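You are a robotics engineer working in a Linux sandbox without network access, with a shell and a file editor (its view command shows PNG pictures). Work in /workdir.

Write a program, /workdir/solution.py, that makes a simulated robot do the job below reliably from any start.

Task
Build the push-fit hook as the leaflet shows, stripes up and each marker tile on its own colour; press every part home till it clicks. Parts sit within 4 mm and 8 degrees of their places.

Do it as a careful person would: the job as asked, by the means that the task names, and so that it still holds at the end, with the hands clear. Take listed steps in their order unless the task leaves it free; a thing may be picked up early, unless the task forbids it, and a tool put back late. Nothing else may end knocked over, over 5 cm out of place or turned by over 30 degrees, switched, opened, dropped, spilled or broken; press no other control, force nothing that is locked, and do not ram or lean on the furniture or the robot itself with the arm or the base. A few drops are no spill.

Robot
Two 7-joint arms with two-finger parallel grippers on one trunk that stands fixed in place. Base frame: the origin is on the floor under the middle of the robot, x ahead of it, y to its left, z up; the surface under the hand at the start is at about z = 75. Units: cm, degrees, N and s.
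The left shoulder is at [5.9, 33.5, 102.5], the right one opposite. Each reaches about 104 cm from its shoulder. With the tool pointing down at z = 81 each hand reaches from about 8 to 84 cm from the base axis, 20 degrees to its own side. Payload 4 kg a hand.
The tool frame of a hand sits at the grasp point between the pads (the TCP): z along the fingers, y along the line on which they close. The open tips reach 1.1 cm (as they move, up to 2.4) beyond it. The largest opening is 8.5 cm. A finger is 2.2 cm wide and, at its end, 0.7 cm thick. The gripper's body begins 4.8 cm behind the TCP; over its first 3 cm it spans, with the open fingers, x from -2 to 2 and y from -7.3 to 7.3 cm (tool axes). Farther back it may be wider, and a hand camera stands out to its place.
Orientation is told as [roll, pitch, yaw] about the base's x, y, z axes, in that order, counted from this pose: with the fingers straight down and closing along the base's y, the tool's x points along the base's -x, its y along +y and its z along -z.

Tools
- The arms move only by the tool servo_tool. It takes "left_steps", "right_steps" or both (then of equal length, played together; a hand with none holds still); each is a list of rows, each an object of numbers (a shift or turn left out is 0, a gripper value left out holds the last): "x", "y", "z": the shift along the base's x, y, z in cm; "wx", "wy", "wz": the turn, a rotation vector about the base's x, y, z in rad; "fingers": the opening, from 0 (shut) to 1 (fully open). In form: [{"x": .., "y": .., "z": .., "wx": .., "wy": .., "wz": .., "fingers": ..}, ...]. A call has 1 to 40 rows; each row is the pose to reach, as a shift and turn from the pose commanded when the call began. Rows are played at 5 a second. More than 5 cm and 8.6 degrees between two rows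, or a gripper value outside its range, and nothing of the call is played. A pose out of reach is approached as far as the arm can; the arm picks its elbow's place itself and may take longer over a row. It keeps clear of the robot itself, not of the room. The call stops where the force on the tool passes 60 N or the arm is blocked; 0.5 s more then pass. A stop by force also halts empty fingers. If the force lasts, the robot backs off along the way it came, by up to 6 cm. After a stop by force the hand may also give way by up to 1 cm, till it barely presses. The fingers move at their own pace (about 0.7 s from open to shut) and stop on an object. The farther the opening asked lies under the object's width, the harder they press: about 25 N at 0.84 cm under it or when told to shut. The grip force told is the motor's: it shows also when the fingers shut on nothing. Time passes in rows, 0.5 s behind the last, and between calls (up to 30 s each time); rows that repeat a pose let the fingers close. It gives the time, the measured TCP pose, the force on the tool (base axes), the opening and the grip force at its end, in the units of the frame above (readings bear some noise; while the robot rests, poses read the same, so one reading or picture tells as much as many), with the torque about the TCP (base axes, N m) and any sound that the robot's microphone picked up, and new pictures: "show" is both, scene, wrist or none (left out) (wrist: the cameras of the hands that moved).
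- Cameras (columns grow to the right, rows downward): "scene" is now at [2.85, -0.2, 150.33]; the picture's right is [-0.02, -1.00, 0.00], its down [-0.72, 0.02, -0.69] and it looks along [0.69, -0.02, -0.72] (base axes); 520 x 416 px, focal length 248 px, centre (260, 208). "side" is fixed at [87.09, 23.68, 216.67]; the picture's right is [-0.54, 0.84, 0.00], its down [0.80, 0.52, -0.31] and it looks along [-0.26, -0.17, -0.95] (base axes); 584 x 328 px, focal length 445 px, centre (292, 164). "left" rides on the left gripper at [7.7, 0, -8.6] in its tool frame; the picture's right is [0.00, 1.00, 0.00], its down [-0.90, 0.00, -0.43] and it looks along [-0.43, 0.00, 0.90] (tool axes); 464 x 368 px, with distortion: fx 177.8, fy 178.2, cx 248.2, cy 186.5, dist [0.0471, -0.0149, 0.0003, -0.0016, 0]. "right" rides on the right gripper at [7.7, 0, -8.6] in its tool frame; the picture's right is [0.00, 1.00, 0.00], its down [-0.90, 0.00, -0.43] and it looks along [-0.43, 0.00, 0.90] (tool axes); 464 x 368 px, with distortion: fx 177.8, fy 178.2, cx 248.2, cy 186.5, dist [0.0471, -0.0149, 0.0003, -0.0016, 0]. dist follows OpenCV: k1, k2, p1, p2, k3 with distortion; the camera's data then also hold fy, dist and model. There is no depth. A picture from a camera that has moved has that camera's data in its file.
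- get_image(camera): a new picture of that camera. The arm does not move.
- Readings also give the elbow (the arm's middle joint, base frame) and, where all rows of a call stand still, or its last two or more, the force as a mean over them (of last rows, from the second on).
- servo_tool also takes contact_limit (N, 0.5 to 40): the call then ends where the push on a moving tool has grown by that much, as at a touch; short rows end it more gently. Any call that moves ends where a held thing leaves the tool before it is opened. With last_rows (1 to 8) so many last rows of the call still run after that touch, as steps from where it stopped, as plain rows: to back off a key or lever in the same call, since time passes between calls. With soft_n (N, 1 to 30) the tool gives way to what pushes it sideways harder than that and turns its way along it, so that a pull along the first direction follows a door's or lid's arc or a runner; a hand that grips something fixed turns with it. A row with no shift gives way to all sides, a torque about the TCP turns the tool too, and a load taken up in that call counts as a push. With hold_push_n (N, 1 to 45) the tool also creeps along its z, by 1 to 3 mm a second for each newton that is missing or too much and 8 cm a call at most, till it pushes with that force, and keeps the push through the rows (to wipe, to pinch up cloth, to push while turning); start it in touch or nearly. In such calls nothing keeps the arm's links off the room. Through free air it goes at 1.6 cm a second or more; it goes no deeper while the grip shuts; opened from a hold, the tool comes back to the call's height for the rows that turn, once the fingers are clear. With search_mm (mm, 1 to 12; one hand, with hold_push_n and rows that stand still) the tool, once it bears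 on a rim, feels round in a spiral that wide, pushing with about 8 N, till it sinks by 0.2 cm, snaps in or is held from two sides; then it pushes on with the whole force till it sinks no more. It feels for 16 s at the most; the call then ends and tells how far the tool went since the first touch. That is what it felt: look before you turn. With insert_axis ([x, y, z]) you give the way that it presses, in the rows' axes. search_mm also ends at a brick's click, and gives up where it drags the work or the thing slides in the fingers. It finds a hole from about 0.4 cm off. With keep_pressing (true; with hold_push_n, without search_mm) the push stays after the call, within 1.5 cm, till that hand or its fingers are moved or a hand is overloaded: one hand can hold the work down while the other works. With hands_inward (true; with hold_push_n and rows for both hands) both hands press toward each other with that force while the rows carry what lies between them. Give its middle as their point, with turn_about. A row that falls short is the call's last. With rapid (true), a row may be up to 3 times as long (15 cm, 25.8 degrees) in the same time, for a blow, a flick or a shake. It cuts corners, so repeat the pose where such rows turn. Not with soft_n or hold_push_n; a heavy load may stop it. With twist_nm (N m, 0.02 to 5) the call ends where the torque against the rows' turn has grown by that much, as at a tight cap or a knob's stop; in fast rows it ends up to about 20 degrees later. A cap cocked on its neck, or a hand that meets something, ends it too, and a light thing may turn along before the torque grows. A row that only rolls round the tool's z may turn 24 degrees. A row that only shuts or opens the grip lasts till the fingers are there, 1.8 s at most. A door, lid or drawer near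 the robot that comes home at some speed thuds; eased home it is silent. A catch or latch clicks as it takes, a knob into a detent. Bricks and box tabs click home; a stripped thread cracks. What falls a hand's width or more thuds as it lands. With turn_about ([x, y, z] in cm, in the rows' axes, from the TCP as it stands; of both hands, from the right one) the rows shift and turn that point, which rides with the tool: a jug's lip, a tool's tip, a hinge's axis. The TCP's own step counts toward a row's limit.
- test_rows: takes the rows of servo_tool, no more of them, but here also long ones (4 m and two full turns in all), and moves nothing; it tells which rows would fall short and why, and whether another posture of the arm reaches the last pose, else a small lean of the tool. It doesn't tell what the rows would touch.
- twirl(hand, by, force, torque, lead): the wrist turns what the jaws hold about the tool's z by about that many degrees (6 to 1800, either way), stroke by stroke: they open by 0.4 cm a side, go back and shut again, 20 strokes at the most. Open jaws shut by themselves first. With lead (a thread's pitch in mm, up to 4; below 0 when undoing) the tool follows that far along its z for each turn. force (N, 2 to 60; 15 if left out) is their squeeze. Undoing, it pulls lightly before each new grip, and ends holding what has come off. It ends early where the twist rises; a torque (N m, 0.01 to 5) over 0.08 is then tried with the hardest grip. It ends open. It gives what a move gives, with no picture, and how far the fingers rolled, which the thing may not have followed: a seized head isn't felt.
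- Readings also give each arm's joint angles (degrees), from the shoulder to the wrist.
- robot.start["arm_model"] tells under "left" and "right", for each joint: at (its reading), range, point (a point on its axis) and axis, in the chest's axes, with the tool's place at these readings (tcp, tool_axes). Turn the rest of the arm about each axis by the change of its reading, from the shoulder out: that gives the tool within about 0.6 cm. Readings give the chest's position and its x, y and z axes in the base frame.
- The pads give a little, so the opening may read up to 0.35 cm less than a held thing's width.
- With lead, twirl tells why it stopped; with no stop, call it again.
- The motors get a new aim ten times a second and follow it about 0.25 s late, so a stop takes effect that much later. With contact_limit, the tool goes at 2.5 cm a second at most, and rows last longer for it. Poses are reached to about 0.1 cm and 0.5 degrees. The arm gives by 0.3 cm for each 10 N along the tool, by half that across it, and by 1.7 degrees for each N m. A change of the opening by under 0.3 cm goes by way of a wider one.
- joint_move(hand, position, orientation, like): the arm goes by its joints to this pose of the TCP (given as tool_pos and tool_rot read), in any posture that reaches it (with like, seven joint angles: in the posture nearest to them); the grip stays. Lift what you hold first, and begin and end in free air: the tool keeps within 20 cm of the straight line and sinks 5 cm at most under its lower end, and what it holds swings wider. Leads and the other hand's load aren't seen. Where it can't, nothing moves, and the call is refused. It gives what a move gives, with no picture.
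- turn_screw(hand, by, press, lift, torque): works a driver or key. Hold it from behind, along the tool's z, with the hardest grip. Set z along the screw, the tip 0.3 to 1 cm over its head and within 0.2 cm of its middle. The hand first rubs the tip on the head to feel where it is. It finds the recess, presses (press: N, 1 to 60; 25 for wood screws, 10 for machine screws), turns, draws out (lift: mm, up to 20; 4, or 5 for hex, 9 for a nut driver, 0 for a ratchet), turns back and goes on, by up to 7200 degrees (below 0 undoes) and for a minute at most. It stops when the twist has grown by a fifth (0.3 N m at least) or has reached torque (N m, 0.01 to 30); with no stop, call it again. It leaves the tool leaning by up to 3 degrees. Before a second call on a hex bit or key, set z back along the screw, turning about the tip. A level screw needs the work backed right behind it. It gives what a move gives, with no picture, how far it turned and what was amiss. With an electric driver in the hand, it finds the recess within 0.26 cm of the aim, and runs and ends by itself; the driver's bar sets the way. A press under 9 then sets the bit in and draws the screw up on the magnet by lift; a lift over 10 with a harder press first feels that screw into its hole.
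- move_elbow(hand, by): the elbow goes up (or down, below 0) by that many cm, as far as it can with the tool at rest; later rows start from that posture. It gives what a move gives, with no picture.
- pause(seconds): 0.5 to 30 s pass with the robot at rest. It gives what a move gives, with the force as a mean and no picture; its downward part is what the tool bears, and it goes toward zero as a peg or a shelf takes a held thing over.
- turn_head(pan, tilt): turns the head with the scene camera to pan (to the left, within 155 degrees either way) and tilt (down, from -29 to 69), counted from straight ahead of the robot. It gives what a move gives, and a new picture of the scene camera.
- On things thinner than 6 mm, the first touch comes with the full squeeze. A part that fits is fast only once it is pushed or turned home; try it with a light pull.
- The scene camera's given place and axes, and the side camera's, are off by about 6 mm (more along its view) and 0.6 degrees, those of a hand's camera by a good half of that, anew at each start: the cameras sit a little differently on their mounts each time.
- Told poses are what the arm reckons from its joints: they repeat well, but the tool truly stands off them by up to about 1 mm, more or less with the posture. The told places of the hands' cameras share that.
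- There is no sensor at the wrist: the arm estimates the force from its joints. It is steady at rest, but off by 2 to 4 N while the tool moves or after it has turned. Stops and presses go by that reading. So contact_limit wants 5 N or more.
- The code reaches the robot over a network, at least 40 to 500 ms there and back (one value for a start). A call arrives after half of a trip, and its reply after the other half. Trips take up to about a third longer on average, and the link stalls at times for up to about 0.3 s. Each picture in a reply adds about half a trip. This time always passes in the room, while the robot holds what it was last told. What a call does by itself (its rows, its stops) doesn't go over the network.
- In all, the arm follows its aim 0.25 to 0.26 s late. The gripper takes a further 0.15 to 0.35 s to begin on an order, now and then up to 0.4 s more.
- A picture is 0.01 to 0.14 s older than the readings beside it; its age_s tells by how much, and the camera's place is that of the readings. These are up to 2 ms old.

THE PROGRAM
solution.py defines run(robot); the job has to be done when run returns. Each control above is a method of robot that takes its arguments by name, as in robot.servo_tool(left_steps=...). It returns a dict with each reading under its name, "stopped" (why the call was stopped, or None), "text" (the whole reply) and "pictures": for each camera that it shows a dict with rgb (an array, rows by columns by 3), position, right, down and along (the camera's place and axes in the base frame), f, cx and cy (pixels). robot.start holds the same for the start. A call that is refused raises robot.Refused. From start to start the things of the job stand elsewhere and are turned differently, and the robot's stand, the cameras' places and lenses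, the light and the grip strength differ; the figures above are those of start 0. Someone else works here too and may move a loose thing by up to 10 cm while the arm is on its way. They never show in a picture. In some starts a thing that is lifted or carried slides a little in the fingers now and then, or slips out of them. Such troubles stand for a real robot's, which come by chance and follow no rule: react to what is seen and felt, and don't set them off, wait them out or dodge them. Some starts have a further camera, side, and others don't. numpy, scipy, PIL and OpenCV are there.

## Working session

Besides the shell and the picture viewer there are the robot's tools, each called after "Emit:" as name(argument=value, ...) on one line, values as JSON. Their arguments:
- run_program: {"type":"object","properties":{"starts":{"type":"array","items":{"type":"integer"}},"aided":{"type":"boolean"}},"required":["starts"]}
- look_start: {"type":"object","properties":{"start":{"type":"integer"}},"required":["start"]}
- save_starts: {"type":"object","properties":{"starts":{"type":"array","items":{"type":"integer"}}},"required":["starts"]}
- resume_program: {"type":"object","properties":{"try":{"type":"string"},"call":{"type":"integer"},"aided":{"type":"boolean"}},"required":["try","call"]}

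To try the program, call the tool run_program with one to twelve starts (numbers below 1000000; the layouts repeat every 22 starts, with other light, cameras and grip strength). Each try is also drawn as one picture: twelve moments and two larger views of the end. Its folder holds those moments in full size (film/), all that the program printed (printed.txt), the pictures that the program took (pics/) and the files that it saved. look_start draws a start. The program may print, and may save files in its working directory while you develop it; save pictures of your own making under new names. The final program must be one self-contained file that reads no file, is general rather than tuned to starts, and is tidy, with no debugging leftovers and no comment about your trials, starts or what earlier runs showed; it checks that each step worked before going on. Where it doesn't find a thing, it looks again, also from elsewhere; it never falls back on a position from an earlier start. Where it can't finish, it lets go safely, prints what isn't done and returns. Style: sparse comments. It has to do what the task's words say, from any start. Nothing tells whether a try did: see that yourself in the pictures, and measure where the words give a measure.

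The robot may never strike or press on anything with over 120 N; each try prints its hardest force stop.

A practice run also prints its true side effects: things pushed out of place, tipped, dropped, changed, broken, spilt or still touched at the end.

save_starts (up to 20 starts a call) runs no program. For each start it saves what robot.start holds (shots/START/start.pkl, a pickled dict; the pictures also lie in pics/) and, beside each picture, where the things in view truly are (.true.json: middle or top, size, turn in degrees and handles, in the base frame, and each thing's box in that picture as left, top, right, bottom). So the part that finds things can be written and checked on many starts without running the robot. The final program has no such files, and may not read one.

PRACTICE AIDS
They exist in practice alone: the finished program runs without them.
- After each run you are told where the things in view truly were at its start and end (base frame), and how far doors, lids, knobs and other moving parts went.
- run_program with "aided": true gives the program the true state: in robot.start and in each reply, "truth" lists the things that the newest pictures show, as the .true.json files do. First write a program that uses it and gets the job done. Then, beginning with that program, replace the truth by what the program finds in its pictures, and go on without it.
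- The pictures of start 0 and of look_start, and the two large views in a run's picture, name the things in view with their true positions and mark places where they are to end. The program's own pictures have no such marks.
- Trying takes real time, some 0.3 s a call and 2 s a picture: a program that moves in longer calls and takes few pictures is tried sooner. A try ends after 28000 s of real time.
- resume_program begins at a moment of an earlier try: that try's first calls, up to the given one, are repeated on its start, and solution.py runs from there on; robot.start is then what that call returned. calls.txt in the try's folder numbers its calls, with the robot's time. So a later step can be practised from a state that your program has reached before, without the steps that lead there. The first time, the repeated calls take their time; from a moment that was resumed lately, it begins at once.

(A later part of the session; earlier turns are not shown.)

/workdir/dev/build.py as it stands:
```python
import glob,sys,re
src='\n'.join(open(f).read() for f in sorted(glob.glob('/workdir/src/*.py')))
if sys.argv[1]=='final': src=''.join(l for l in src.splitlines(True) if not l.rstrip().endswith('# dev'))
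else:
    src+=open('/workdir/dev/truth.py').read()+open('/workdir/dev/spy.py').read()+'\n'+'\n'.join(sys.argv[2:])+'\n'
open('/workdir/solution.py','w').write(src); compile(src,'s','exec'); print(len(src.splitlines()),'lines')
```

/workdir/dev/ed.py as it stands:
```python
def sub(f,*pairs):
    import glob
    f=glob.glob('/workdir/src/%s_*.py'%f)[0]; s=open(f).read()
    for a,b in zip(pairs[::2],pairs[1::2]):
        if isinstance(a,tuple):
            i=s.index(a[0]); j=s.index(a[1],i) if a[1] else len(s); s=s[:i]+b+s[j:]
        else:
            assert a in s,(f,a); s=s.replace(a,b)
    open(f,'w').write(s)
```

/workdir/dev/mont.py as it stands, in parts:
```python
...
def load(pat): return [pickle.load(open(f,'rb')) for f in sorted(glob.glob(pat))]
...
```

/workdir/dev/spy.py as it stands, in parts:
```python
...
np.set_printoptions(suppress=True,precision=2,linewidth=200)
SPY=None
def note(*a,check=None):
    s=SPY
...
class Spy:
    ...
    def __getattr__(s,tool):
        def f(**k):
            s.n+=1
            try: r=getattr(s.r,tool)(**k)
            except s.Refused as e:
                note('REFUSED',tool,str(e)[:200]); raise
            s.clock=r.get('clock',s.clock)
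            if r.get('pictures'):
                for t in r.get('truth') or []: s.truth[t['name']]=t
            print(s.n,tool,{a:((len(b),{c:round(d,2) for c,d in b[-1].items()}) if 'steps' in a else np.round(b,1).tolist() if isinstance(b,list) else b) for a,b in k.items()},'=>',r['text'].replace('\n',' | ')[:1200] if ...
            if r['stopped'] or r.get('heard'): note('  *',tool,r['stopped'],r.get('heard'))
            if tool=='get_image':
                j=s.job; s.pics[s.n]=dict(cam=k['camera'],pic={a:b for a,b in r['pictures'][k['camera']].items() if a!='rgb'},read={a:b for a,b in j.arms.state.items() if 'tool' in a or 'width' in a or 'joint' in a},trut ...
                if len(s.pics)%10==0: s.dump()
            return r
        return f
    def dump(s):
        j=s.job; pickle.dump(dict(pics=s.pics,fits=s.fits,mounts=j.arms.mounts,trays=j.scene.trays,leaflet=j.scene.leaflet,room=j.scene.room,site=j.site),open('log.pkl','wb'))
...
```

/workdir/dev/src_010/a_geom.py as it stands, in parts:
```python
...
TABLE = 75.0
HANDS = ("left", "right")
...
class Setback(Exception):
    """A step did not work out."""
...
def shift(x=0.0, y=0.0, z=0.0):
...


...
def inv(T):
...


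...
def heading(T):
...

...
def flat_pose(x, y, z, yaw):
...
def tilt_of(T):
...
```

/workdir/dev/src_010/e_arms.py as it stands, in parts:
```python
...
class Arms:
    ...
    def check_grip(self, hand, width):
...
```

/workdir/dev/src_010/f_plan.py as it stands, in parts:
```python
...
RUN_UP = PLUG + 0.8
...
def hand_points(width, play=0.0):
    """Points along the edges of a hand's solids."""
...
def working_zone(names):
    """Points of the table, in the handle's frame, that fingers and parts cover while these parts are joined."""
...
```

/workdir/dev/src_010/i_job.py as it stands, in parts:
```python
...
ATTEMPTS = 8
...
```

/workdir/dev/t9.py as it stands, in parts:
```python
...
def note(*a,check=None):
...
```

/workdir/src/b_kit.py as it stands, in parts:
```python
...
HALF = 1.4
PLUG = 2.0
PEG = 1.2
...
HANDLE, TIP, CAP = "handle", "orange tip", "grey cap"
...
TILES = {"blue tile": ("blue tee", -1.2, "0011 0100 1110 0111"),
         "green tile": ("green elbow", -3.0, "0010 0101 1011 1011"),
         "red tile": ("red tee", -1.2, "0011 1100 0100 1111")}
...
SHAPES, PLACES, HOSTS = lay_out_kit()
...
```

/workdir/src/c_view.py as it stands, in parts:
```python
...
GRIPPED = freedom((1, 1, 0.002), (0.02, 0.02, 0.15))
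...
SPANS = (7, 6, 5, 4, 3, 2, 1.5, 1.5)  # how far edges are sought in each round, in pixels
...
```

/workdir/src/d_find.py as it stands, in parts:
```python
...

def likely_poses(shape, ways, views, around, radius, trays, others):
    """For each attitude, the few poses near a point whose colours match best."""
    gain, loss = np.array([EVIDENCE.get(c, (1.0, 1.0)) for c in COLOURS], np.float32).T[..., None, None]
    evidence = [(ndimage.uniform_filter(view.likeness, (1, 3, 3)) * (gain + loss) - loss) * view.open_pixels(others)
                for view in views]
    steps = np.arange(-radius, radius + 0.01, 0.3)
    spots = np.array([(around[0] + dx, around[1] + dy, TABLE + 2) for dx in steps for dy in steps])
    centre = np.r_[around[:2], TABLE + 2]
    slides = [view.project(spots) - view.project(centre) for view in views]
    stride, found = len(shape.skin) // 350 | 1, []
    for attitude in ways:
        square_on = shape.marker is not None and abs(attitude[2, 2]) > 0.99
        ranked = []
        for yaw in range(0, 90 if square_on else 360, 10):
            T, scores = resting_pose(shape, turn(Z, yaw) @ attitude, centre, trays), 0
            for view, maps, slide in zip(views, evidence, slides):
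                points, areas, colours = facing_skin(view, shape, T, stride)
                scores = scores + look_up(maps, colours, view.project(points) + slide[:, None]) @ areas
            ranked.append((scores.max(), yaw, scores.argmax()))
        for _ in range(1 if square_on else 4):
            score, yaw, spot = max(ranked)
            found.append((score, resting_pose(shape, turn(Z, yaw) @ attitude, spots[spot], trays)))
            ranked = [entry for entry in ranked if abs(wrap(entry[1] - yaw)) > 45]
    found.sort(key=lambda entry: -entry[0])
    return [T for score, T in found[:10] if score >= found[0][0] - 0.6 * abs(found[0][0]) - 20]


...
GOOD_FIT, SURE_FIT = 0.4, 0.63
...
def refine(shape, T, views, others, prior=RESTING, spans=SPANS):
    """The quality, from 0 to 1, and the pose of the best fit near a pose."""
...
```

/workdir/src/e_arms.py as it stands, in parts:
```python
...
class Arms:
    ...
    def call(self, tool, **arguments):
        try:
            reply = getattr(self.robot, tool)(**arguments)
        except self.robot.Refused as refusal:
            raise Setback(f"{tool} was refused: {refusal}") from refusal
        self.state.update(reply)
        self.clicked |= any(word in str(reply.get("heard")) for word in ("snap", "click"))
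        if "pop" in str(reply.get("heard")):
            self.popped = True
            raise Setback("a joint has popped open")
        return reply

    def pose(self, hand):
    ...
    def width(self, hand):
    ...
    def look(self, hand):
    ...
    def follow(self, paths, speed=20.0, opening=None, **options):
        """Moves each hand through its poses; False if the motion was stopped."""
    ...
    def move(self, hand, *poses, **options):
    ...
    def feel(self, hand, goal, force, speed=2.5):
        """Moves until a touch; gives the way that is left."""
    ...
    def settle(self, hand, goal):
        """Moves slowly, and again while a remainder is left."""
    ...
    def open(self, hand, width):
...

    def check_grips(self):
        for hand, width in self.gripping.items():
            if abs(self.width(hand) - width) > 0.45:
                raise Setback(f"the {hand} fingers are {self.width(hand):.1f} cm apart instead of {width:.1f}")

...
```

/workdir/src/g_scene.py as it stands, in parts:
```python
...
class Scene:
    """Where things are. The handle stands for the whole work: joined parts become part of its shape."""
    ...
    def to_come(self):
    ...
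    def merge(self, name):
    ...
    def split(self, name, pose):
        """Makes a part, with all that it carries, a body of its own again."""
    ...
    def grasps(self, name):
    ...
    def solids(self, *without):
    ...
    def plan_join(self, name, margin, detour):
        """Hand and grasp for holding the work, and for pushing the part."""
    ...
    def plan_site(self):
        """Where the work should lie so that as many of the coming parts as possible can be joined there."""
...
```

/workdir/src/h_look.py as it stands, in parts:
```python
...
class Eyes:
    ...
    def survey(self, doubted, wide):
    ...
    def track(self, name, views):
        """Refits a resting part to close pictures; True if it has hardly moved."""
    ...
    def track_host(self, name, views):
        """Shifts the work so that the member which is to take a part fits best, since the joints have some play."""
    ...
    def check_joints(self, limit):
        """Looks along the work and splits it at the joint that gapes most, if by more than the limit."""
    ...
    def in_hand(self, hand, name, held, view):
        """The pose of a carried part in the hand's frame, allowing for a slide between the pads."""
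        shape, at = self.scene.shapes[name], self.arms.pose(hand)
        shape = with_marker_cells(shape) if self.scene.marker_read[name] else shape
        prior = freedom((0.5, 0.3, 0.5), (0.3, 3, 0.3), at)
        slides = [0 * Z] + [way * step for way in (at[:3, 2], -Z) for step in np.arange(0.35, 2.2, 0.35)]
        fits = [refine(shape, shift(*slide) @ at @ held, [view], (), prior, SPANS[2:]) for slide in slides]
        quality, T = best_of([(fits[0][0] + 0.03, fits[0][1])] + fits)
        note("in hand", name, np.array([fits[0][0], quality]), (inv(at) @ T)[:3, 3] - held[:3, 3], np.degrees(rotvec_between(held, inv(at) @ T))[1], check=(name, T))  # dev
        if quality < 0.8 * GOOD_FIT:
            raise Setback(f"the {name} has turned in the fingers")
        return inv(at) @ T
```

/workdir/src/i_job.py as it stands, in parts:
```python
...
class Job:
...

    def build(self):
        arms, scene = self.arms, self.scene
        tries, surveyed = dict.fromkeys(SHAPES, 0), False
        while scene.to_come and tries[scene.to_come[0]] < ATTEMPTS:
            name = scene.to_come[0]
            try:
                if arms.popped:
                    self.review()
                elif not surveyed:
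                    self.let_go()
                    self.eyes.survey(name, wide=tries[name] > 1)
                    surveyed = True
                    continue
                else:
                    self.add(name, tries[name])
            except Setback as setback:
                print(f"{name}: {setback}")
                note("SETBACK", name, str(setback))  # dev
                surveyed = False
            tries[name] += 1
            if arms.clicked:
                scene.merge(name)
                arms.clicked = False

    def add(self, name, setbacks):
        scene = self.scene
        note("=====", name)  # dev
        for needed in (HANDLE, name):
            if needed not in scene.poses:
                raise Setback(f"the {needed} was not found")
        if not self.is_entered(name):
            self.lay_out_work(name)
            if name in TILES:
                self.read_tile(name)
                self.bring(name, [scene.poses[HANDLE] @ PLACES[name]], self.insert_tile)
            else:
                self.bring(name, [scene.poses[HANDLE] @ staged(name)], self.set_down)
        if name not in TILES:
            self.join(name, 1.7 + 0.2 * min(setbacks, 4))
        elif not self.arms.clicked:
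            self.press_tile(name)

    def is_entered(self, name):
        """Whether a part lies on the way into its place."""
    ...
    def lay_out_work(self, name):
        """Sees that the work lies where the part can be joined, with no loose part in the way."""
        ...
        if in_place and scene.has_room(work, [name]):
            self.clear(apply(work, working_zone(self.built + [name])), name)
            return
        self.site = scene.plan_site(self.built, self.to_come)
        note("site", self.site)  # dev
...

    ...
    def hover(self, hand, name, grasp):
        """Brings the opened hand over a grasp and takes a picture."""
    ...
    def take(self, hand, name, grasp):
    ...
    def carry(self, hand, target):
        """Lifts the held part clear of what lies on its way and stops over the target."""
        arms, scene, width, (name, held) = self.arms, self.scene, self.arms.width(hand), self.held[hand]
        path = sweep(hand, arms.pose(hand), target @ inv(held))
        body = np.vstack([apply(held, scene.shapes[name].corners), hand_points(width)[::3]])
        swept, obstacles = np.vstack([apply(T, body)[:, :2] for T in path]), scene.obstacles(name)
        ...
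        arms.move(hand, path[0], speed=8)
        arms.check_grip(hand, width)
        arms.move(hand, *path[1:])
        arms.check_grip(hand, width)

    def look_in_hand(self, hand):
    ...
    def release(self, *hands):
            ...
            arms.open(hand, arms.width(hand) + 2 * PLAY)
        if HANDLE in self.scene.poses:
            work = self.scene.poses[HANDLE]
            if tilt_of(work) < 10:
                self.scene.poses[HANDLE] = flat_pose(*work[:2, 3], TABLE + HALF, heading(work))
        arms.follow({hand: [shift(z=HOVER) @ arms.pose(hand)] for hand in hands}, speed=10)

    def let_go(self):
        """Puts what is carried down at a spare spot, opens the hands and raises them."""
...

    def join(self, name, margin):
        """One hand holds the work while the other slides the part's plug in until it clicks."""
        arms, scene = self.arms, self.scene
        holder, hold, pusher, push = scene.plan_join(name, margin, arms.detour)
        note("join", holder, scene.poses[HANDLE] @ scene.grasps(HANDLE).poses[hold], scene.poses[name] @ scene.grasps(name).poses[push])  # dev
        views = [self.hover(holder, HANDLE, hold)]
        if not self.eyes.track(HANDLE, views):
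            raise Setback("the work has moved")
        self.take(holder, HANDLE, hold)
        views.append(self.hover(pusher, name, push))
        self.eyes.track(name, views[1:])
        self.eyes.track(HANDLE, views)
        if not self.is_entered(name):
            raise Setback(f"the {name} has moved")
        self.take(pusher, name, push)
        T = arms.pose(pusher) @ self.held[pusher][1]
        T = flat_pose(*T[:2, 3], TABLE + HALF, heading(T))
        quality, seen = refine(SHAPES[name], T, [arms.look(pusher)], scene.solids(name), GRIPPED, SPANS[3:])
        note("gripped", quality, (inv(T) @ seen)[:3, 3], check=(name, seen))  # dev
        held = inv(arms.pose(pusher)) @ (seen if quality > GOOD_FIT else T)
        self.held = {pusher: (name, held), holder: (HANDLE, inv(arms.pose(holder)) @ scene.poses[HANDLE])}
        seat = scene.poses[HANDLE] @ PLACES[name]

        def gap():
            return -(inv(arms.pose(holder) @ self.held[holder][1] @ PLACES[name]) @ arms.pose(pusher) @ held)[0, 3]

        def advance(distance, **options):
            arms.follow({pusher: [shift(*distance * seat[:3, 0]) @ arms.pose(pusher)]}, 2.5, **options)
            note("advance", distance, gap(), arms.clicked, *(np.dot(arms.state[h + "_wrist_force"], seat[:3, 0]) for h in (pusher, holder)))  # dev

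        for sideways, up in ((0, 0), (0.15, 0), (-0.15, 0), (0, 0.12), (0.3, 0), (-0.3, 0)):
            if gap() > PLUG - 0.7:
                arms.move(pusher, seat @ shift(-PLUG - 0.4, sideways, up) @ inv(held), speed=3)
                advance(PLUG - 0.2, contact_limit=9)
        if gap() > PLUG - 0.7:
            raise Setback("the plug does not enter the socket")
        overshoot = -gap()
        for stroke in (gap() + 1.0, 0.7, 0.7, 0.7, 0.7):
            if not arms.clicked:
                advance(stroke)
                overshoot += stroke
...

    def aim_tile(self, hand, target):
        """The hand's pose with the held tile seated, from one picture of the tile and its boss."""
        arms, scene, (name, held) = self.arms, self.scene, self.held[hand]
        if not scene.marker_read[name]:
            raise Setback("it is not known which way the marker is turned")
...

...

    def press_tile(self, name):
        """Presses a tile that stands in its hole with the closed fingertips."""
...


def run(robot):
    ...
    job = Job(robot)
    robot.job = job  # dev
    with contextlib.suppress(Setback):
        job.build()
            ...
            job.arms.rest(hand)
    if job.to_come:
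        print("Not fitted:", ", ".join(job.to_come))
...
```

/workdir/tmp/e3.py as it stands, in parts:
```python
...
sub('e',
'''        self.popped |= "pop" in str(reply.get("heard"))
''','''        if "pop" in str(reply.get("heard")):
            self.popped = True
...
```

```bash
cd /workdir && cat > tmp/e4.py <<'EOF'
import sys; sys.path.insert(0,'dev')
from ed import sub
sub('e',
'''        if "pop" in str(reply.get("heard")):
            self.popped = True
            raise Setback("a joint has popped open")
''','''        self.popped |= "pop" in str(reply.get("heard"))
''',
'''    def check_grips(self):
''','''    def check_grips(self):
        if self.gripping and self.popped:
            raise Setback("a joint has popped open")
''')
sub('i',
("    def build(self):","        note(\"=====\""),
'''    def build(self):
        arms, scene = self.arms, self.scene
        tries, surveyed = dict.fromkeys(SHAPES, 0), False
        while scene.to_come and tries[scene.to_come[0]] < ATTEMPTS:
            name = scene.to_come[0]
            try:
                if not surveyed:
                    self.eyes.survey(name, wide=tries[name] > 1)
                    surveyed = True
                self.add(name, tries[name])
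            except Setback as setback:
                print(f"{name}: {setback}")
                note("SETBACK", name, str(setback))  # dev
                surveyed = False
                self.let_go()
            tries[name] += 1
            if arms.clicked:
                scene.merge(name)
            if arms.popped or not scene.to_come:
                with contextlib.suppress(Setback):
                    self.eyes.check_joints(0.15 if arms.popped else 0.4)
            arms.clicked = arms.popped = False

    def add(self, name, setbacks):
        scene = self.scene
''',
'working_zone(self.built + [name])','working_zone(scene.built + [name])',
'scene.plan_site(self.built, self.to_come)','scene.plan_site()',
'''        arms.check_grip(hand, width)
        arms.move(hand, *path[1:])
        arms.check_grip(hand, width)
''','''        arms.move(hand, *path[1:])
''',
'''        arms, scene, width, (name, held) = self.arms, self.scene, self.arms.width(hand), self.held[hand]
''','''        arms, scene, (name, held) = self.arms, self.scene, self.held[hand]
''',
'hand_points(width)[::3]','hand_points(arms.width(hand))[::3]',
'arms.check_grip(hand, width)','arms.check_grips()',
("    def join(self","    def press_tile"),
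'''    def join(self, name, margin):
        """One hand holds the work while the other slides the part's plug in."""
        arms, scene, eyes = self.arms, self.scene, self.eyes
        holder, hold, pusher, push = scene.plan_join(name, margin, arms.detour)
        note("join", holder, scene.poses[HANDLE] @ scene.grasps(HANDLE).poses[hold], scene.poses[name] @ scene.grasps(name).poses[push])  # dev
        views = [self.hover(holder, HANDLE, hold)]
        if not eyes.track(HANDLE, views):
            return
        self.take(holder, HANDLE, hold)
        views.append(self.hover(pusher, name, push))
        eyes.track(name, views[1:])
        eyes.track(HANDLE, views)
        if not self.is_entered(name):
            raise Setback(f"the {name} has moved")
        self.take(pusher, name, push)
        views.append(arms.look(pusher))
        T = lying(arms.pose(pusher) @ self.held[pusher][1])
        quality, seen = refine(scene.shapes[name], T, views[2:], scene.solids(name), GRIPPED, SPANS[3:])
        note("gripped", quality, (inv(T) @ seen)[:3, 3], check=(name, seen))  # dev
        scene.poses[name] = seen if quality > GOOD_FIT else T
        eyes.track_host(name, views[1:])
        for hand, body in ((holder, HANDLE), (pusher, name)):
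            self.held[hand] = body, inv(arms.pose(hand)) @ scene.poses[body]
        self.push_home(holder, pusher)
        self.release(pusher, holder)
        eyes.track(HANDLE, [arms.look(holder)])

    def push_home(self, holder, pusher):
        arms, (name, held) = self.arms, self.held[pusher]

        def seat():
            return lying(arms.pose(holder) @ self.held[holder][1] @ PLACES[name])

        def gap():
            return -(inv(seat()) @ arms.pose(pusher) @ held)[0, 3]

        def advance(distance, **options):
            arms.follow({pusher: [shift(*distance * along) @ arms.pose(pusher)]}, 2.5, **options)
            note("advance", distance, (inv(seat()) @ arms.pose(pusher) @ held)[:3, 3], arms.clicked, *(np.dot(arms.state[h + "_wrist_force"], along) for h in (pusher, holder)))  # dev
            arms.check_grips()

        along = seat()[:3, 0]
        for sideways, up in ((0, 0), (0.15, 0), (-0.15, 0), (0, 0.12), (0.3, 0), (-0.3, 0)):
            if gap() > PLUG - 0.5:
                arms.move(pusher, seat() @ shift(-PLUG - 0.4, sideways, up) @ inv(held), speed=3)
                advance(PLUG - 0.2, contact_limit=9)
        if gap() > PLUG - 0.5:
            raise Setback("the plug does not enter the socket")
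        overshoot = -gap()  # the arms give, so the force grows with it
        for stroke in (gap() + 1.0, 0.7, 0.7, 0.7, 0.7):
            if not arms.clicked:
                advance(stroke)
                overshoot += stroke
        advance(-max(overshoot - 0.3, 0))
        if not arms.clicked:
            advance(gap() - RUN_UP, contact_limit=5)
            raise Setback("the joint did not click home")

    def aim_tile(self, hand, target):
        """The hand's pose with the held tile seated, from one picture of the tile and its boss."""
        arms, scene, (name, held) = self.arms, self.scene, self.held[hand]
        if not scene.marker_read[name]:
            raise Setback("it is not known which way the marker is turned")
        goal = target @ inv(held)
        arms.move(hand, shift(*-1.2 * goal[:2, 0], PEG + 2.0) @ goal)
        view = self.look_in_hand(hand)
        scene.poses[name] = arms.pose(hand) @ self.held[hand][1]
        self.eyes.track(HANDLE, [view])
        self.eyes.track_host(name, [view])
        return scene.poses[HANDLE] @ PLACES[name] @ inv(self.held[hand][1])

    def insert_tile(self, hand, target):
        arms = self.arms

        def height():
            note("peg", (arms.pose(hand) - goal)[:3, 3] @ goal[:3, :3], arms.clicked, np.array(arms.state[hand + "_wrist_force"]))  # dev
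            return arms.pose(hand)[2, 3] - goal[2, 3]

        for _ in range(3):
            goal = self.aim_tile(hand, target)
            arms.settle(hand, shift(z=PEG + 0.4) @ goal)
            arms.feel(hand, shift(z=PEG - 0.8) @ goal, 6, 1.0)
            if height() > PEG - 0.5:
                arms.call("servo_tool", **{hand + "_steps": [{}] * 5}, hold_push_n=10, search_mm=4, insert_axis=[0, 0, -1])
                note("search", arms.state["text"].split("\\n")[-2:])  # dev
            arms.check_grips()
            if arms.clicked or height() < PEG - 0.5:
                break
            arms.move(hand, shift(z=1.0) @ arms.pose(hand), speed=5)
        else:
            raise Setback("the peg does not enter its hole")
        for stroke in (height() + 0.3, 0.3):
            if not arms.clicked:
                arms.feel(hand, shift(z=-stroke) @ arms.pose(hand), 15, 1.5)
        height()  # dev
        self.release(hand)
        return True

''',
'''        if HANDLE in self.scene.poses:
            work = self.scene.poses[HANDLE]
            if tilt_of(work) < 10:
                self.scene.poses[HANDLE] = flat_pose(*work[:2, 3], TABLE + HALF, heading(work))
''','''        if HANDLE in self.scene.poses and tilt_of(self.scene.poses[HANDLE]) < 10:
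            self.scene.poses[HANDLE] = lying(self.scene.poses[HANDLE])
''',
'job.to_come','job.scene.to_come')
sub('d','''def likely_poses(''','''def lying(T):
    """A bar's pose, levelled onto the table."""
    return flat_pose(*T[:2, 3], TABLE + HALF, heading(T))


def likely_poses(''')
EOF
python tmp/e4.py; grep -h -E "in hand .* tile|host|peg|search" runs/010_start*/out.txt | cut -c1-170 | awk '!s[$0]++' | head -120
```

```text
[466 994s] in hand blue tile [0.76 0.79] [-0.11 -0.02  0.3 ] -1.82 ERR [ 0.02 -0.1  -0.07] y-0.0 t2/2
[466 994s] host 0.00 [-0.01 -0.    0.  ]
[469 999s] peg [-0.13 -0.01 -0.55] False [ 0.9  0.5 -0.2]
[470 1001s] peg [-0.04 -0.    0.06] True [ 0.7 -0.8  4.1]
[486 1033s] in hand green tile [0.54 0.64] [0.04 0.01 0.25] -0.67 ERR [-0.06  0.01  0.01] y-0.3 t1/0
[486 1033s] host 0.64 [-0.02 -0.01  0.01]
[490 1040s] peg [-0.37 -0.03 -0.45] False [0.8 0.6 1.3]
[491 1041s] peg [-0.11 -0.04  0.06] True [-0.3  1.5  3.3]
[511 1080s] in hand red tile [0.68 0.71] [-0.29 -0.04  0.21] 6.25 ERR [-0.06  0.01 -0.23] y-1.0 t6/0
[511 1080s] host 0.00 [0.01 0.01 0.  ]
[515 1086s] peg [-0.03 -0.03 -0.58] False [-1.5  2.4  0.1]
[517 1089s] peg [-0.01  0.01  0.09] False [-2.5 -1.2  7.7]
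[54 102s] in hand blue tile [0.68 0.71] [-0.04  0.09  0.11] -0.22 ERR [ 0.15 -0.   -0.04] y0.2 t0/1
[532 975s] in hand blue tile [0.61 0.68] [0.05 0.02 0.13] 0.08 ERR [ 0.06 -0.01 -0.15] y-1.2 t0/0
[532 975s] host 0.00 [-0.01 -0.01  0.  ]
[536 980s] peg [ 0.   -0.04 -0.53] False [0.  0.1 1.1]
[537 982s] peg [ 0.01 -0.02  0.09] True [-0.6 -1.1  3.9]
[556 1017s] in hand green tile [0.83 0.86] [-0.06 -0.03 -0.02] 0.89 ERR [ 0.05 -0.06 -0.17] y179.3 t1/0
[575 1047s] in hand green tile [0.6  0.63] [-0.14 -0.04  0.12] 0.07 ERR [ 0.03  0.05 -0.1 ] y0.1 t0/1
[593 1076s] in hand green tile [0.41 0.63] [-0.12  0.11  0.4 ] 0.23 ERR [ 0.17 -0.06 -0.16] y0.2 t0/0
[593 1076s] host 0.65 [ 0.02  0.02 -0.  ]
[597 1081s] peg [-0.04 -0.08 -0.56] False [ 1.8 -0.9 -0.2]
[598 1082s] peg [-0.07 -0.    0.11] True [ 0.2 -1.3  2.2]
[618 1114s] in hand red tile [0.78 0.81] [-0.05 -0.07  0.21] -1.16 ERR [-0.01  0.11 -0.11] y0.2 t1/1
[618 1114s] host 0.00 [-0.01 -0.    0.  ]
[622 1120s] peg [-0.14 -0.03 -0.56] False [-2.5  0.8  0.5]
[623 1121s] peg [ 0.02 -0.03  0.08] True [-1.4 -0.4  3.9]
[47 80s] in hand blue tile [0.75 0.78] [-0.09  0.03  0.1 ] -0.06 ERR [ 0.05 -0.12 -0.04] y0.2 t0/1
[66 109s] in hand red tile [0.88 0.91] [0.   0.04 0.15] 0.01 ERR [ 0.1  -0.16 -0.14] y0.1 t0/1
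[448 841s] in hand blue tile [0.73 0.8 ] [0.12 0.06 0.08] -0.52 ERR [-0.06 -0.07 -0.07] y0.4 t1/0
[448 841s] host 0.00 [-0. -0.  0.]
[452 846s] peg [-0.14  0.01 -0.61] False [-0.6  0.3 -0.1]
[453 848s] peg [0.   0.01 0.04] True [-0.2 -0.7  5.5]
[473 881s] in hand green tile [0.72 0.75] [-0.09 -0.04  0.03] 0.50 ERR [-0.02 -0.08 -0.05] y-1.2 t1/0
[473 881s] host 0.68 [-0.02 -0.03 -0.  ]
[477 886s] peg [-0.02 -0.01 -0.62] False [ 0.4  0.2 -0.2]
[478 888s] peg [ 0.   -0.04  0.02] True [-1.9  0.   4.8]
[496 914s] in hand red tile [0.89 0.92] [-0.03  0.04  0.1 ] 0.07 ERR [ 0.04 -0.12 -0.14] y-0.0 t0/1
[496 914s] host 0.00 [ 0.01 -0.08  0.  ]
[500 920s] peg [-0.03 -0.08 -0.6 ] False [-1.8  0.5  0.8]
[501 921s] peg [ 0.02 -0.07  0.05] True [ 0.2 -1.5  4.2]
[54 124s] in hand red tile [0.89 0.92] [-0.04  0.04  0.1 ] 0.53 ERR [-0.07  0.03 -0.04] y0.1 t1/0
[492 1110s] in hand blue tile [0.72 0.75] [-0.04 -0.05  0.09] -0.14 ERR [-0.07 -0.09 -0.1 ] y-0.6 t0/1
[492 1110s] host 0.00 [-0.01 -0.    0.  ]
[496 1117s] peg [-0.22 -0.06 -1.09] False [-0.3  1.   0.6]
[497 1122s] search ['heard: snap', 'stopped in row 5 (right hand): it sank and bears again, or is held from two sides; the commanded pose is now the measured one']
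[497 1122s] peg [-0.22 -0.02  0.16] True [-0.5  1.3  0.8]
[515 1154s] in hand green tile [0.73 0.76] [-0.03  0.03  0.09] 0.20 ERR [-0.11  0.03 -0.02] y-0.5 t0/0
[515 1154s] host 0.67 [0.   0.01 0.  ]
[519 1161s] peg [-0.03 -0.03 -0.57] False [-1.3  0.3  0.9]
[520 1163s] peg [-0.    0.    0.05] True [ 0.3 -0.4  4.1]
[538 1196s] in hand red tile [0.86 0.89] [-0.1  -0.07  0.03] -0.27 ERR [-0.05  0.01 -0.07] y0.3 t0/0
[538 1196s] host 0.00 [ 0.02  0.01 -0.  ]
[541 1202s] peg [-0.03 -0.02 -0.62] False [ 0.7 -0.6  0.4]
[542 1204s] peg [-0.04  0.02  0.01] True [-1.3  0.2  4.8]
[56 133s] in hand green tile [0.67 0.7 ] [-0.18 -0.02  0.13] 0.22 ERR [-0.02 -0.05 -0.16] y0.2 t0/1
[74 166s] in hand red tile [0.79 0.82] [ 0.01 -0.02  0.15] 0.10 ERR [-0.03  0.01 -0.13] y-0.2 t0/1
[509 1206s] in hand blue tile [0.59 0.62] [0.05 0.02 0.02] 2.60 ERR [-0.04 -0.01  0.03] y0.7 t2/1
[509 1206s] host 0.00 [ 0.01 -0.01 -0.01]
[513 1214s] peg [-0.33 -0.01 -0.55] False [-1.5  0.9  0.6]
[514 1216s] peg [ 0.    0.06 -0.01] True [-0.8 -2.1  7.2]
[534 1254s] in hand green tile [0.65 0.68] [-0.01 -0.04  0.15] 0.41 ERR [-0.04 -0.02 -0.08] y-0.2 t1/0
[534 1254s] host 0.65 [0.01 0.02 0.  ]
[538 1262s] peg [-0.02  0.   -0.65] False [-0.2 -0.4  0. ]
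[541 1264s] in hand green tile [0.65 0.68] [ 0.01  0.   -0.  ] 0.04 ERR [-0.01 -0.01 -0.11] y-0.3 t0/1
[541 1264s] host 0.66 [-0.    0.01  0.  ]
[543 1269s] peg [-0.03  0.01 -0.57] False [ 1.5 -0.4 -1. ]
[544 1271s] peg [-0.05  0.05  0.1 ] True [-2.1 -0.9  4.2]
[562 1305s] in hand red tile [0.83 0.86] [-0.18 -0.06  0.2 ] 1.94 ERR [-0.04 -0.01 -0.07] y-0.0 t2/3
[562 1305s] host 0.00 [-0.01 -0.01 -0.  ]
[566 1313s] peg [ 0.1   0.01 -0.49] False [ 1.3 -1.3  0.4]
[567 1314s] peg [-0.05  0.01  0.04] True [-2.7 -0.8  4.8]
[52 91s] in hand green tile [0.41 0.64] [-0.11  0.04  0.54] 0.33 ERR [ 0.02  0.13 -0.12] y-0.2 t0/1
[434 796s] in hand blue tile [0.7  0.73] [-0.09  0.04  0.1 ] -0.15 ERR [-0.    0.13 -0.15] y-0.0 t0/1
[434 796s] host 0.31 [0.12 0.04 0.  ]
[438 802s] peg [ 0.03 -0.03 -0.7 ] False [-1.1  1.4  0.5]
[441 804s] in hand blue tile [0.7  0.73] [0.03 0.03 0.03] 0.25 ERR [-0.07  0.17 -0.15] y-0.0 t0/1
[441 804s] host 0.00 [0.   0.03 0.  ]
[444 808s] peg [-0.01 -0.01 -0.52] False [-2.3 -2.5 -0.2]
[445 810s] peg [-0.05 -0.01  0.11] True [-0.2  0.5  2.9]
[465 839s] in hand green tile [0.64 0.69] [ 0.09 -0.04  0.12] -0.23 ERR [-0.07 -0.   -0.06] y0.3 t0/0
[465 839s] host 0.77 [ 0.01  0.01 -0.  ]
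[467 842s] peg [-0.19  0.03 -0.52] False [-2.1  2.2  2.3]
[468 843s] peg [-0.07  0.04  0.1 ] True [ 0.4 -1.   0.8]
[486 868s] in hand red tile [0.83 0.86] [ 0.05 -0.06  0.11] 0.50 ERR [-0.09  0.   -0.09] y-0.1 t0/1
[486 868s] host 0.31 [ 0.    0.03 -0.  ]
[488 871s] peg [-0.19 -0.   -0.52] False [0.1 0.  3.4]
[489 873s] peg [-0.02  0.02  0.05] True [ 1.2 -0.2  2.2]
```

```bash
cd /workdir && cat > tmp/e5.py <<'EOF'
import sys; sys.path.insert(0,'dev')
from ed import sub
sub('h','(0.3, 3, 0.3), at)','(0.3, 1.2 if name in TILES else 3, 0.3), at)')
sub('i','    robot.job = job  # dev\n','    robot.prepare(job)  # dev\n')
s=open('dev/spy.py').read()
s=s.replace('list(j.built)','list(j.scene.built)').replace('SPY=None\n','SPY=None; RESUME=None; HOOK=None\n',1)
s=s.replace('''    def dump(s):''','''    def prepare(s,j):
        s.job=j
        if RESUME:
            l=pickle.load(open('/workdir/runs/%s/log.pkl'%RESUME[0],'rb')); p=l['pics'][max(n for n in l['pics'] if n<=RESUME[1])]
            for h in HANDS: j.arms.mounts[h][:]=l['mounts'][h]
            for b in p['built'][1:]: j.scene.merge(b)
            j.scene.poses=dict(p['poses']); j.scene.trays=l['trays']; j.scene.leaflet=l['leaflet']; j.scene.room=l['room']; j.site=l['site']; j.eyes.calibrated=True
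        if HOOK: exec(HOOK,globals(),dict(job=j))
    def dump(s):''')
open('dev/spy.py','w').write(s)
EOF
python tmp/e5.py; python dev/undef.py; python dev/build.py dev ATTEMPTS=4 "RESUME=('010_start9',400)" "HOOK='job.arms.gripping={\"right\":2.8}; job.let_go(); job.eyes.check_joints(0.15)'"; python dev/undef.py
OMP_NUM_THREADS=1 python - <<'EOF'
import sys; sys.path.insert(0,'/workdir/dev')
from util import *
S=Scene()
for n in list(HOSTS): 
    print(n,[ (round(f[0,3],2)) for f,w,c in SHAPES[n].pinches if abs(f[2,1])<.5]); S.merge(n)
print(np.array([f[:2,3] for f,w,c in S.shapes[HANDLE].pinches]).T)
S.split('teal tube',np.eye(4)); print(S.members,S.to_come)
EOF
```

```text
unused globals {'run'}
unused methods {'__getattr__', '__init__'}
unknown attrs set()
1848 lines
unused globals {'run'}
unused methods {'__init__', '__getattr__'}
unknown attrs set()
orange tube [np.float64(-1.5), np.float64(-2.58), np.float64(-3.67), np.float64(-4.75), np.float64(-5.83), np.float64(-6.92), np.float64(-8.0)]
red tee [np.float64(-1.5), np.float64(-2.3), np.float64(-3.1), np.float64(-1.3)]
purple tube [np.float64(-1.5), np.float64(-2.62), np.float64(-3.75), np.float64(-4.88), np.float64(-6.0)]
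green elbow [np.float64(-0.2), np.float64(-3.4), np.float64(-3.0)]
teal tube [np.float64(-1.5), np.float64(-2.75), np.float64(-4.0)]
blue tee [np.float64(-1.5), np.float64(-2.3), np.float64(-3.1), np.float64(-1.3)]
black elbow [np.float64(-0.2), np.float64(-3.4), np.float64(-3.0)]
yellow tube [np.float64(-1.5), np.float64(-2.5), np.float64(-1.0)]
orange tip [np.float64(-1.5), np.float64(-0.5)]
grey cap [np.float64(-1.35), np.float64(0.1)]
blue tile [np.float64(0.0), np.float64(0.0)]
green tile [np.float64(0.0), np.float64(0.0)]
red tile [np.float64(0.0), np.float64(0.0)]
[[ -1.5   -2.5   -3.5   -4.5   -5.5   -6.5   -7.5   -8.5  -11.5  -12.58 -13.67 -14.75 -15.83 -16.92 -18.   -21.   -21.8  -22.6  -25.6  -26.73 -27.85 -28.98 -30.1  -35.   -34.6  -34.6  -34.6  -34.6
  -34.6  -34.6  -33.5  -29.5  -28.5  -25.5 ]
 [  0.     0.     0.     0.     0.     0.     0.     0.     0.     0.     0.     0.     0.     0.     0.     0.     0.     0.     0.     0.     0.     0.     0.     1.1    5.1    6.35   7.6   10.6
   11.4   12.2   17.1   16.7   16.7   16.7 ]]
{'handle': ['handle', 'orange tube', 'red tee', 'purple tube', 'green elbow', 'grey cap', 'green tile', 'red tile'], 'teal tube': ['teal tube', 'blue tee', 'black elbow', 'yellow tube', 'orange tip', 'blue tile']} ['teal tube']
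```

Emit:
resume_program(try="010_start9", call=400, aided=true)

```text
start 9: the program ran to its end; ended at 1024 s after 192 calls; force stops 0; side effects: none; picture: runs/011_start9/film.png
truly, at the start (base frame, cm): tool handle middle [58.9, -0.3, 76.4], turned 124.0 degrees; orange striped tube middle [71.3, 40.7, 76.8], turned -96.0 degrees; red tee middle [73.0, -30.4, 77.5], turned -90.0 degrees; purple striped tube middle [71.7, 34.2, 76.8], turned -96.0 degrees; green elbow middle [73.1, -42.5, 77.5], turned -90.0 degrees; teal striped tube middle [72.0, 27.7, 76.8], turned -96.0 degrees; blue tee middle [63.5, -30.4, 77.5], turned -90.0 degrees; black elbow middle [63.6, -42.5, 76.8], turned -90.0 degrees; yellow striped tube middle [60.0, 29.0, 76.8], turned -96.0 degrees; orange tip middle [60.2, 35.4, 76.8], turned -96.0 degrees; grey end cap middle [59.7, 41.9, 76.8], turned -96.0 degrees; red marker tile middle [54.7, -43.5, 76.6], turned -76.0 degrees; green marker tile middle [55.7, -16.0, 76.2], turned -145.0 degrees; blue marker tile middle [49.9, -29.7, 76.2], turned -31.0 degrees; tube tray middle [66.1, 34.8, 75.6], turned -96.0 degrees
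truly, at the end (base frame, cm): tool handle middle [62.6, 12.3, 76.4], turned 90.0 degrees; orange striped tube middle [62.6, 3.5, 76.4], turned 0.0 degrees; red tee middle [62.7, -3.5, 77.1], turned 0.0 degrees; purple striped tube middle [62.7, -9.6, 76.4], turned 0.0 degrees; green elbow middle [61.6, -15.6, 77.1], turned 0.0 degrees; teal striped tube middle [57.3, -17.4, 76.4], turned -90.0 degrees; blue tee middle [52.3, -17.4, 77.1], turned -90.0 degrees; black elbow middle [47.7, -16.3, 76.4], turned -90.0 degrees; yellow striped tube middle [45.9, -12.8, 76.4], turned -180.0 degrees; orange tip middle [45.9, -9.3, 76.4], turned 180.0 degrees; grey end cap middle [62.6, 17.4, 76.4], turned -180.0 degrees; red marker tile middle [62.7, -3.4, 79.2], turned 0.0 degrees; green marker tile middle [62.7, -17.4, 79.2], turned 0.0 degrees; blue marker tile middle [52.4, -17.4, 79.2], turned -90.0 degrees; fittings tray middle [66.0, -37.0, 75.9], turned -90.0 degrees; tube tray middle [66.1, 34.8, 75.6], turned -96.0 degrees
truly, parts that move: table scale tare button slides from 0 (shut) to 2 (open) mm: -0 at the start, -0 to -0 on the way, -0 at the end
calls 192 clock 1024 cpu 14 wall 445
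```

```bash
cd /workdir && cut -c1-190 runs/011_start9/out.txt | grep -v "\* servo_tool stopped"
```

```text
[11 764s] joint handle -0.19 [0.85 0.53 0.3  0.41 0.26] ERR [-0.03  0.04  0.  ] y0.2 t0/0
[11 764s] joint orange tube 0.09 [0.82 0.82 0.52 0.43 0.41] ERR [ 0.01 -0.02 -0.  ] y0.2 t0/90
[20 778s] joint red tee -0.08 [0.81 0.44 0.21 0.16 0.12] ERR [-0.06  0.11 -0.  ] y0.3 t0/90
[20 778s] joint purple tube 0.03 [0.84 0.84 0.4  0.27 0.26] ERR [-0.04  0.12 -0.  ] y0.1 t0/90
[26 783s] joint green elbow 0.00 [0.79 0.79 0.15 0.11 0.09] ERR [-0.02  0.07 -0.  ] y0.0 t0/90
[26 783s] joint teal tube 0.05 [0.78 0.76 0.59 0.3  0.26] ERR [-0.03  0.07 -0.  ] y0.3 t0/90
[26 783s] joint blue tee -0.02 [0.64 0.64 0.23 0.19 0.16] ERR [ 0.03  0.16 -0.  ] y0.1 t0/90
[32 789s] joint black elbow -0.01 [0.74 0.74 0.24 0.14 0.07] ERR [ 0.04  0.16 -0.  ] y0.5 t0/90
[32 789s] joint yellow tube 0.03 [0.86 0.86 0.25 0.12 0.08] ERR [ 0.02  0.09 -0.  ] y0.2 t0/90
[32 789s] joint orange tip 0.03 [0.77 0.76 0.23 0.1  0.01] ERR [ 0.03  0.12 -0.  ] y0.0 t0/90
[56 824s] inspected grey cap 0.68 (63.2 20.0 76.4 y-91 p-0 r0) ERR [-0.06  0.09  0.  ] y-0.7 t0/90
[56 824s] ===== grey cap
[56 824s] join right (62.8 -4.5 77.7 y-90 p-0 r0) (63.3 21.3 77.7 y89 p-0 r-0)
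[59 830s] tracked handle 0.77 [0.02 0.04] ERR [-0.02  0.03  0.  ] y0.2 t0/0
[63 837s] tracked grey cap 0.66 [0.02 0.21] ERR [-0.06  0.11  0.  ] y-0.9 t0/90
[63 837s] tracked handle 0.78 [0.08 0.02] ERR [-0.02  0.11  0.  ] y0.2 t0/0
[66 842s] gripped 0.45 [ 0.05 -0.01  0.  ] ERR [-0.05  0.12  0.  ] y-1.1 t0/90
[66 842s] host 0.91 [0. 0. 0.] ERR [-0.03  0.12  0.  ] y0.1 t0/0
[68 844s] advance 1.80 [-0.58  0.02 -0.01] False -1.10 -1.10
[69 846s]   * servo_tool None snap
[69 846s] advance 1.58 [ 0.01 -0.12 -0.01] True -9.11 2.80
[70 847s] advance -0.70 [-0.03 -0.09 -0.  ] True -2.61 1.50
[74 851s] tracked handle 0.77 [0.17 0.17] ERR [-0.    0.13  0.  ] y0.4 t0/0
[74 851s] ===== blue tile
[84 865s] inspected blue tile 0.82 (49.9 -29.6 76.8 y59 p-0 r0) ERR [-0.03  0.12 -0.  ] y-90.4 t0/0
[84 865s] carry blue tile right (49.9 -29.6 78.1 y-31 p0 r-0) (52.5 -17.3 81.1 y-90 p-0 r-0)
[88 874s] tracked blue tile 0.78 [0.04 0.14] ERR [-0.07  0.13 -0.  ] y-0.3 t0/0
[94 884s] in hand blue tile [0.67 0.7 ] [-0.1  -0.02  0.06] -0.16 ERR [-0.02  0.08 -0.05] y-0.3 t0/0
[94 884s] tracked handle 0.77 [0.05 0.07] ERR [-0.03  0.09  0.  ] y0.5 t0/0
[94 884s] host 0.72 [-0.01 -0.01 -0.  ] ERR [-0.01  0.1   0.03] y0.5 t0/90
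[97 888s] peg [-0.01  0.01 -0.42] False [-0.1  2.6  1.6]
[97 888s] peg [-0.01  0.01 -0.42] False [-0.1  2.6  1.6]
[97 888s] peg [-0.01  0.01 -0.42] False [-0.1  2.6  1.6]
[98 890s]   * servo_tool None snap
[98 890s] peg [-0.02  0.01  0.07] True [-1.4 -3.4  4.9]
[100 893s] ===== green tile
[108 900s] inspected green tile 0.82 (48.4 2.5 76.8 y61 p-0 r0) ERR [-0.07  0.13 -0.  ] y90.5 t0/0
[108 900s] carry green tile right (48.6 2.8 78.1 y-119 p-15 r-0) (62.5 -17.3 81.1 y0 p-15 r-0)
[112 909s] tracked green tile 0.70 [0.02 0.18] ERR [-0.07  0.12 -0.  ] y0.7 t0/0
[118 920s] in hand green tile [0.69 0.72] [-0.07  0.05  0.04] -0.48 ERR [ 0.06  0.15 -0.05] y0.5 t1/1
[118 920s] tracked handle 0.76 [0.04 0.14] ERR [-0.02  0.06  0.  ] y0.3 t0/0
[118 920s] host 0.70 [ 0.   -0.01  0.  ] ERR [-0.05  0.14  0.01] y0.3 t0/90
[122 926s] peg [-0.09 -0.02 -0.38] False [1.1 1.1 2.1]
[122 926s] peg [-0.09 -0.02 -0.38] False [1.1 1.1 2.1]
[122 926s] peg [-0.09 -0.02 -0.38] False [1.1 1.1 2.1]
[123 927s]   * servo_tool None snap
[123 927s] peg [-0.05 -0.03  0.05] True [-0.2  0.3  2.8]
[125 930s] ===== red tile
[133 938s] inspected red tile 0.82 (54.5 -43.4 77.1 y-73 p7 r23) ERR [ 0.04  0.04 -0.01] y-87.3 t24/24
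[133 938s] carry red tile right (54.1 -43.3 79.3 y-166 p8 r7) (62.7 -2.9 81.9 y-90 p-15 r-0)
[137 949s] tracked red tile 0.90 [0.01 0.08] ERR [ 0.05  0.04 -0.01] y-0.2 t24/24
[143 959s] in hand red tile [0.81 0.84] [-0.   -0.02  0.02] -0.25 ERR [-0.01  0.07 -0.11] y0.3 t0/1
[143 959s] tracked handle 0.76 [0.04 0.11] ERR [-0.   0.1  0. ] y0.2 t0/0
[143 959s] host 0.71 [-0.   -0.01 -0.  ] ERR [-0.03  0.09  0.  ] y0.2 t0/90
[146 963s] peg [-0.28 -0.01 -0.89] False [-0.2 -2.3  1.7]
[147 966s] search ['heard: snap', 'stopped in row 5 (right hand): it sank and bears again, or is held from two sides; the commanded pose is now the measured one']
[147 966s] peg [ 0.01 -0.02  0.04] True [-0.5 -5.2  3. ]
[147 966s] peg [ 0.01 -0.02  0.04] True [-0.5 -5.2  3. ]
[158 982s] joint handle -0.09 [0.88 0.44 0.55 0.42 0.24] ERR [-0.02  0.09  0.  ] y0.2 t0/0
[158 982s] joint orange tube 0.11 [0.83 0.83 0.53 0.45 0.4 ] ERR [-0.01  0.02  0.  ] y0.2 t0/90
[167 995s] joint red tee -0.08 [0.85 0.85 0.28 0.16 0.15] ERR [-0.08  0.05  0.  ] y0.6 t0/90
[167 995s] joint purple tube 0.03 [0.81 0.8  0.4  0.34 0.28] ERR [-0.04  0.07  0.  ] y0.1 t0/90
[173 1000s] joint green elbow -0.04 [0.81 0.81 0.21 0.15 0.09] ERR [-0.04  0.15  0.  ] y0.4 t0/90
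[173 1000s] joint teal tube 0.05 [0.74 0.74 0.35 0.28 0.23] ERR [-0.05  0.13  0.  ] y0.4 t0/90
[173 1000s] joint blue tee -0.03 [0.61 0.61 0.2  0.18 0.13] ERR [-0.06  0.1   0.  ] y-0.1 t0/90
[181 1009s] joint black elbow 0.01 [0.83 0.83 0.22 0.18 0.12] ERR [ 0.02  0.11 -0.  ] y0.5 t0/90
[181 1009s] joint yellow tube 0.00 [0.81 0.8  0.16 0.1  0.07] ERR [ 0.01  0.11 -0.  ] y0.5 t0/90
[181 1009s] joint orange tip -0.00 [0.73 0.73 0.11 0.04 0.04] ERR [ 0.    0.11 -0.  ] y0.2 t0/90
[188 1017s] joint grey cap 0.14 [0.55 0.57 0.1  0.11 0.07] ERR [-0.04  0.04  0.  ] y-0.6 t0/90
```

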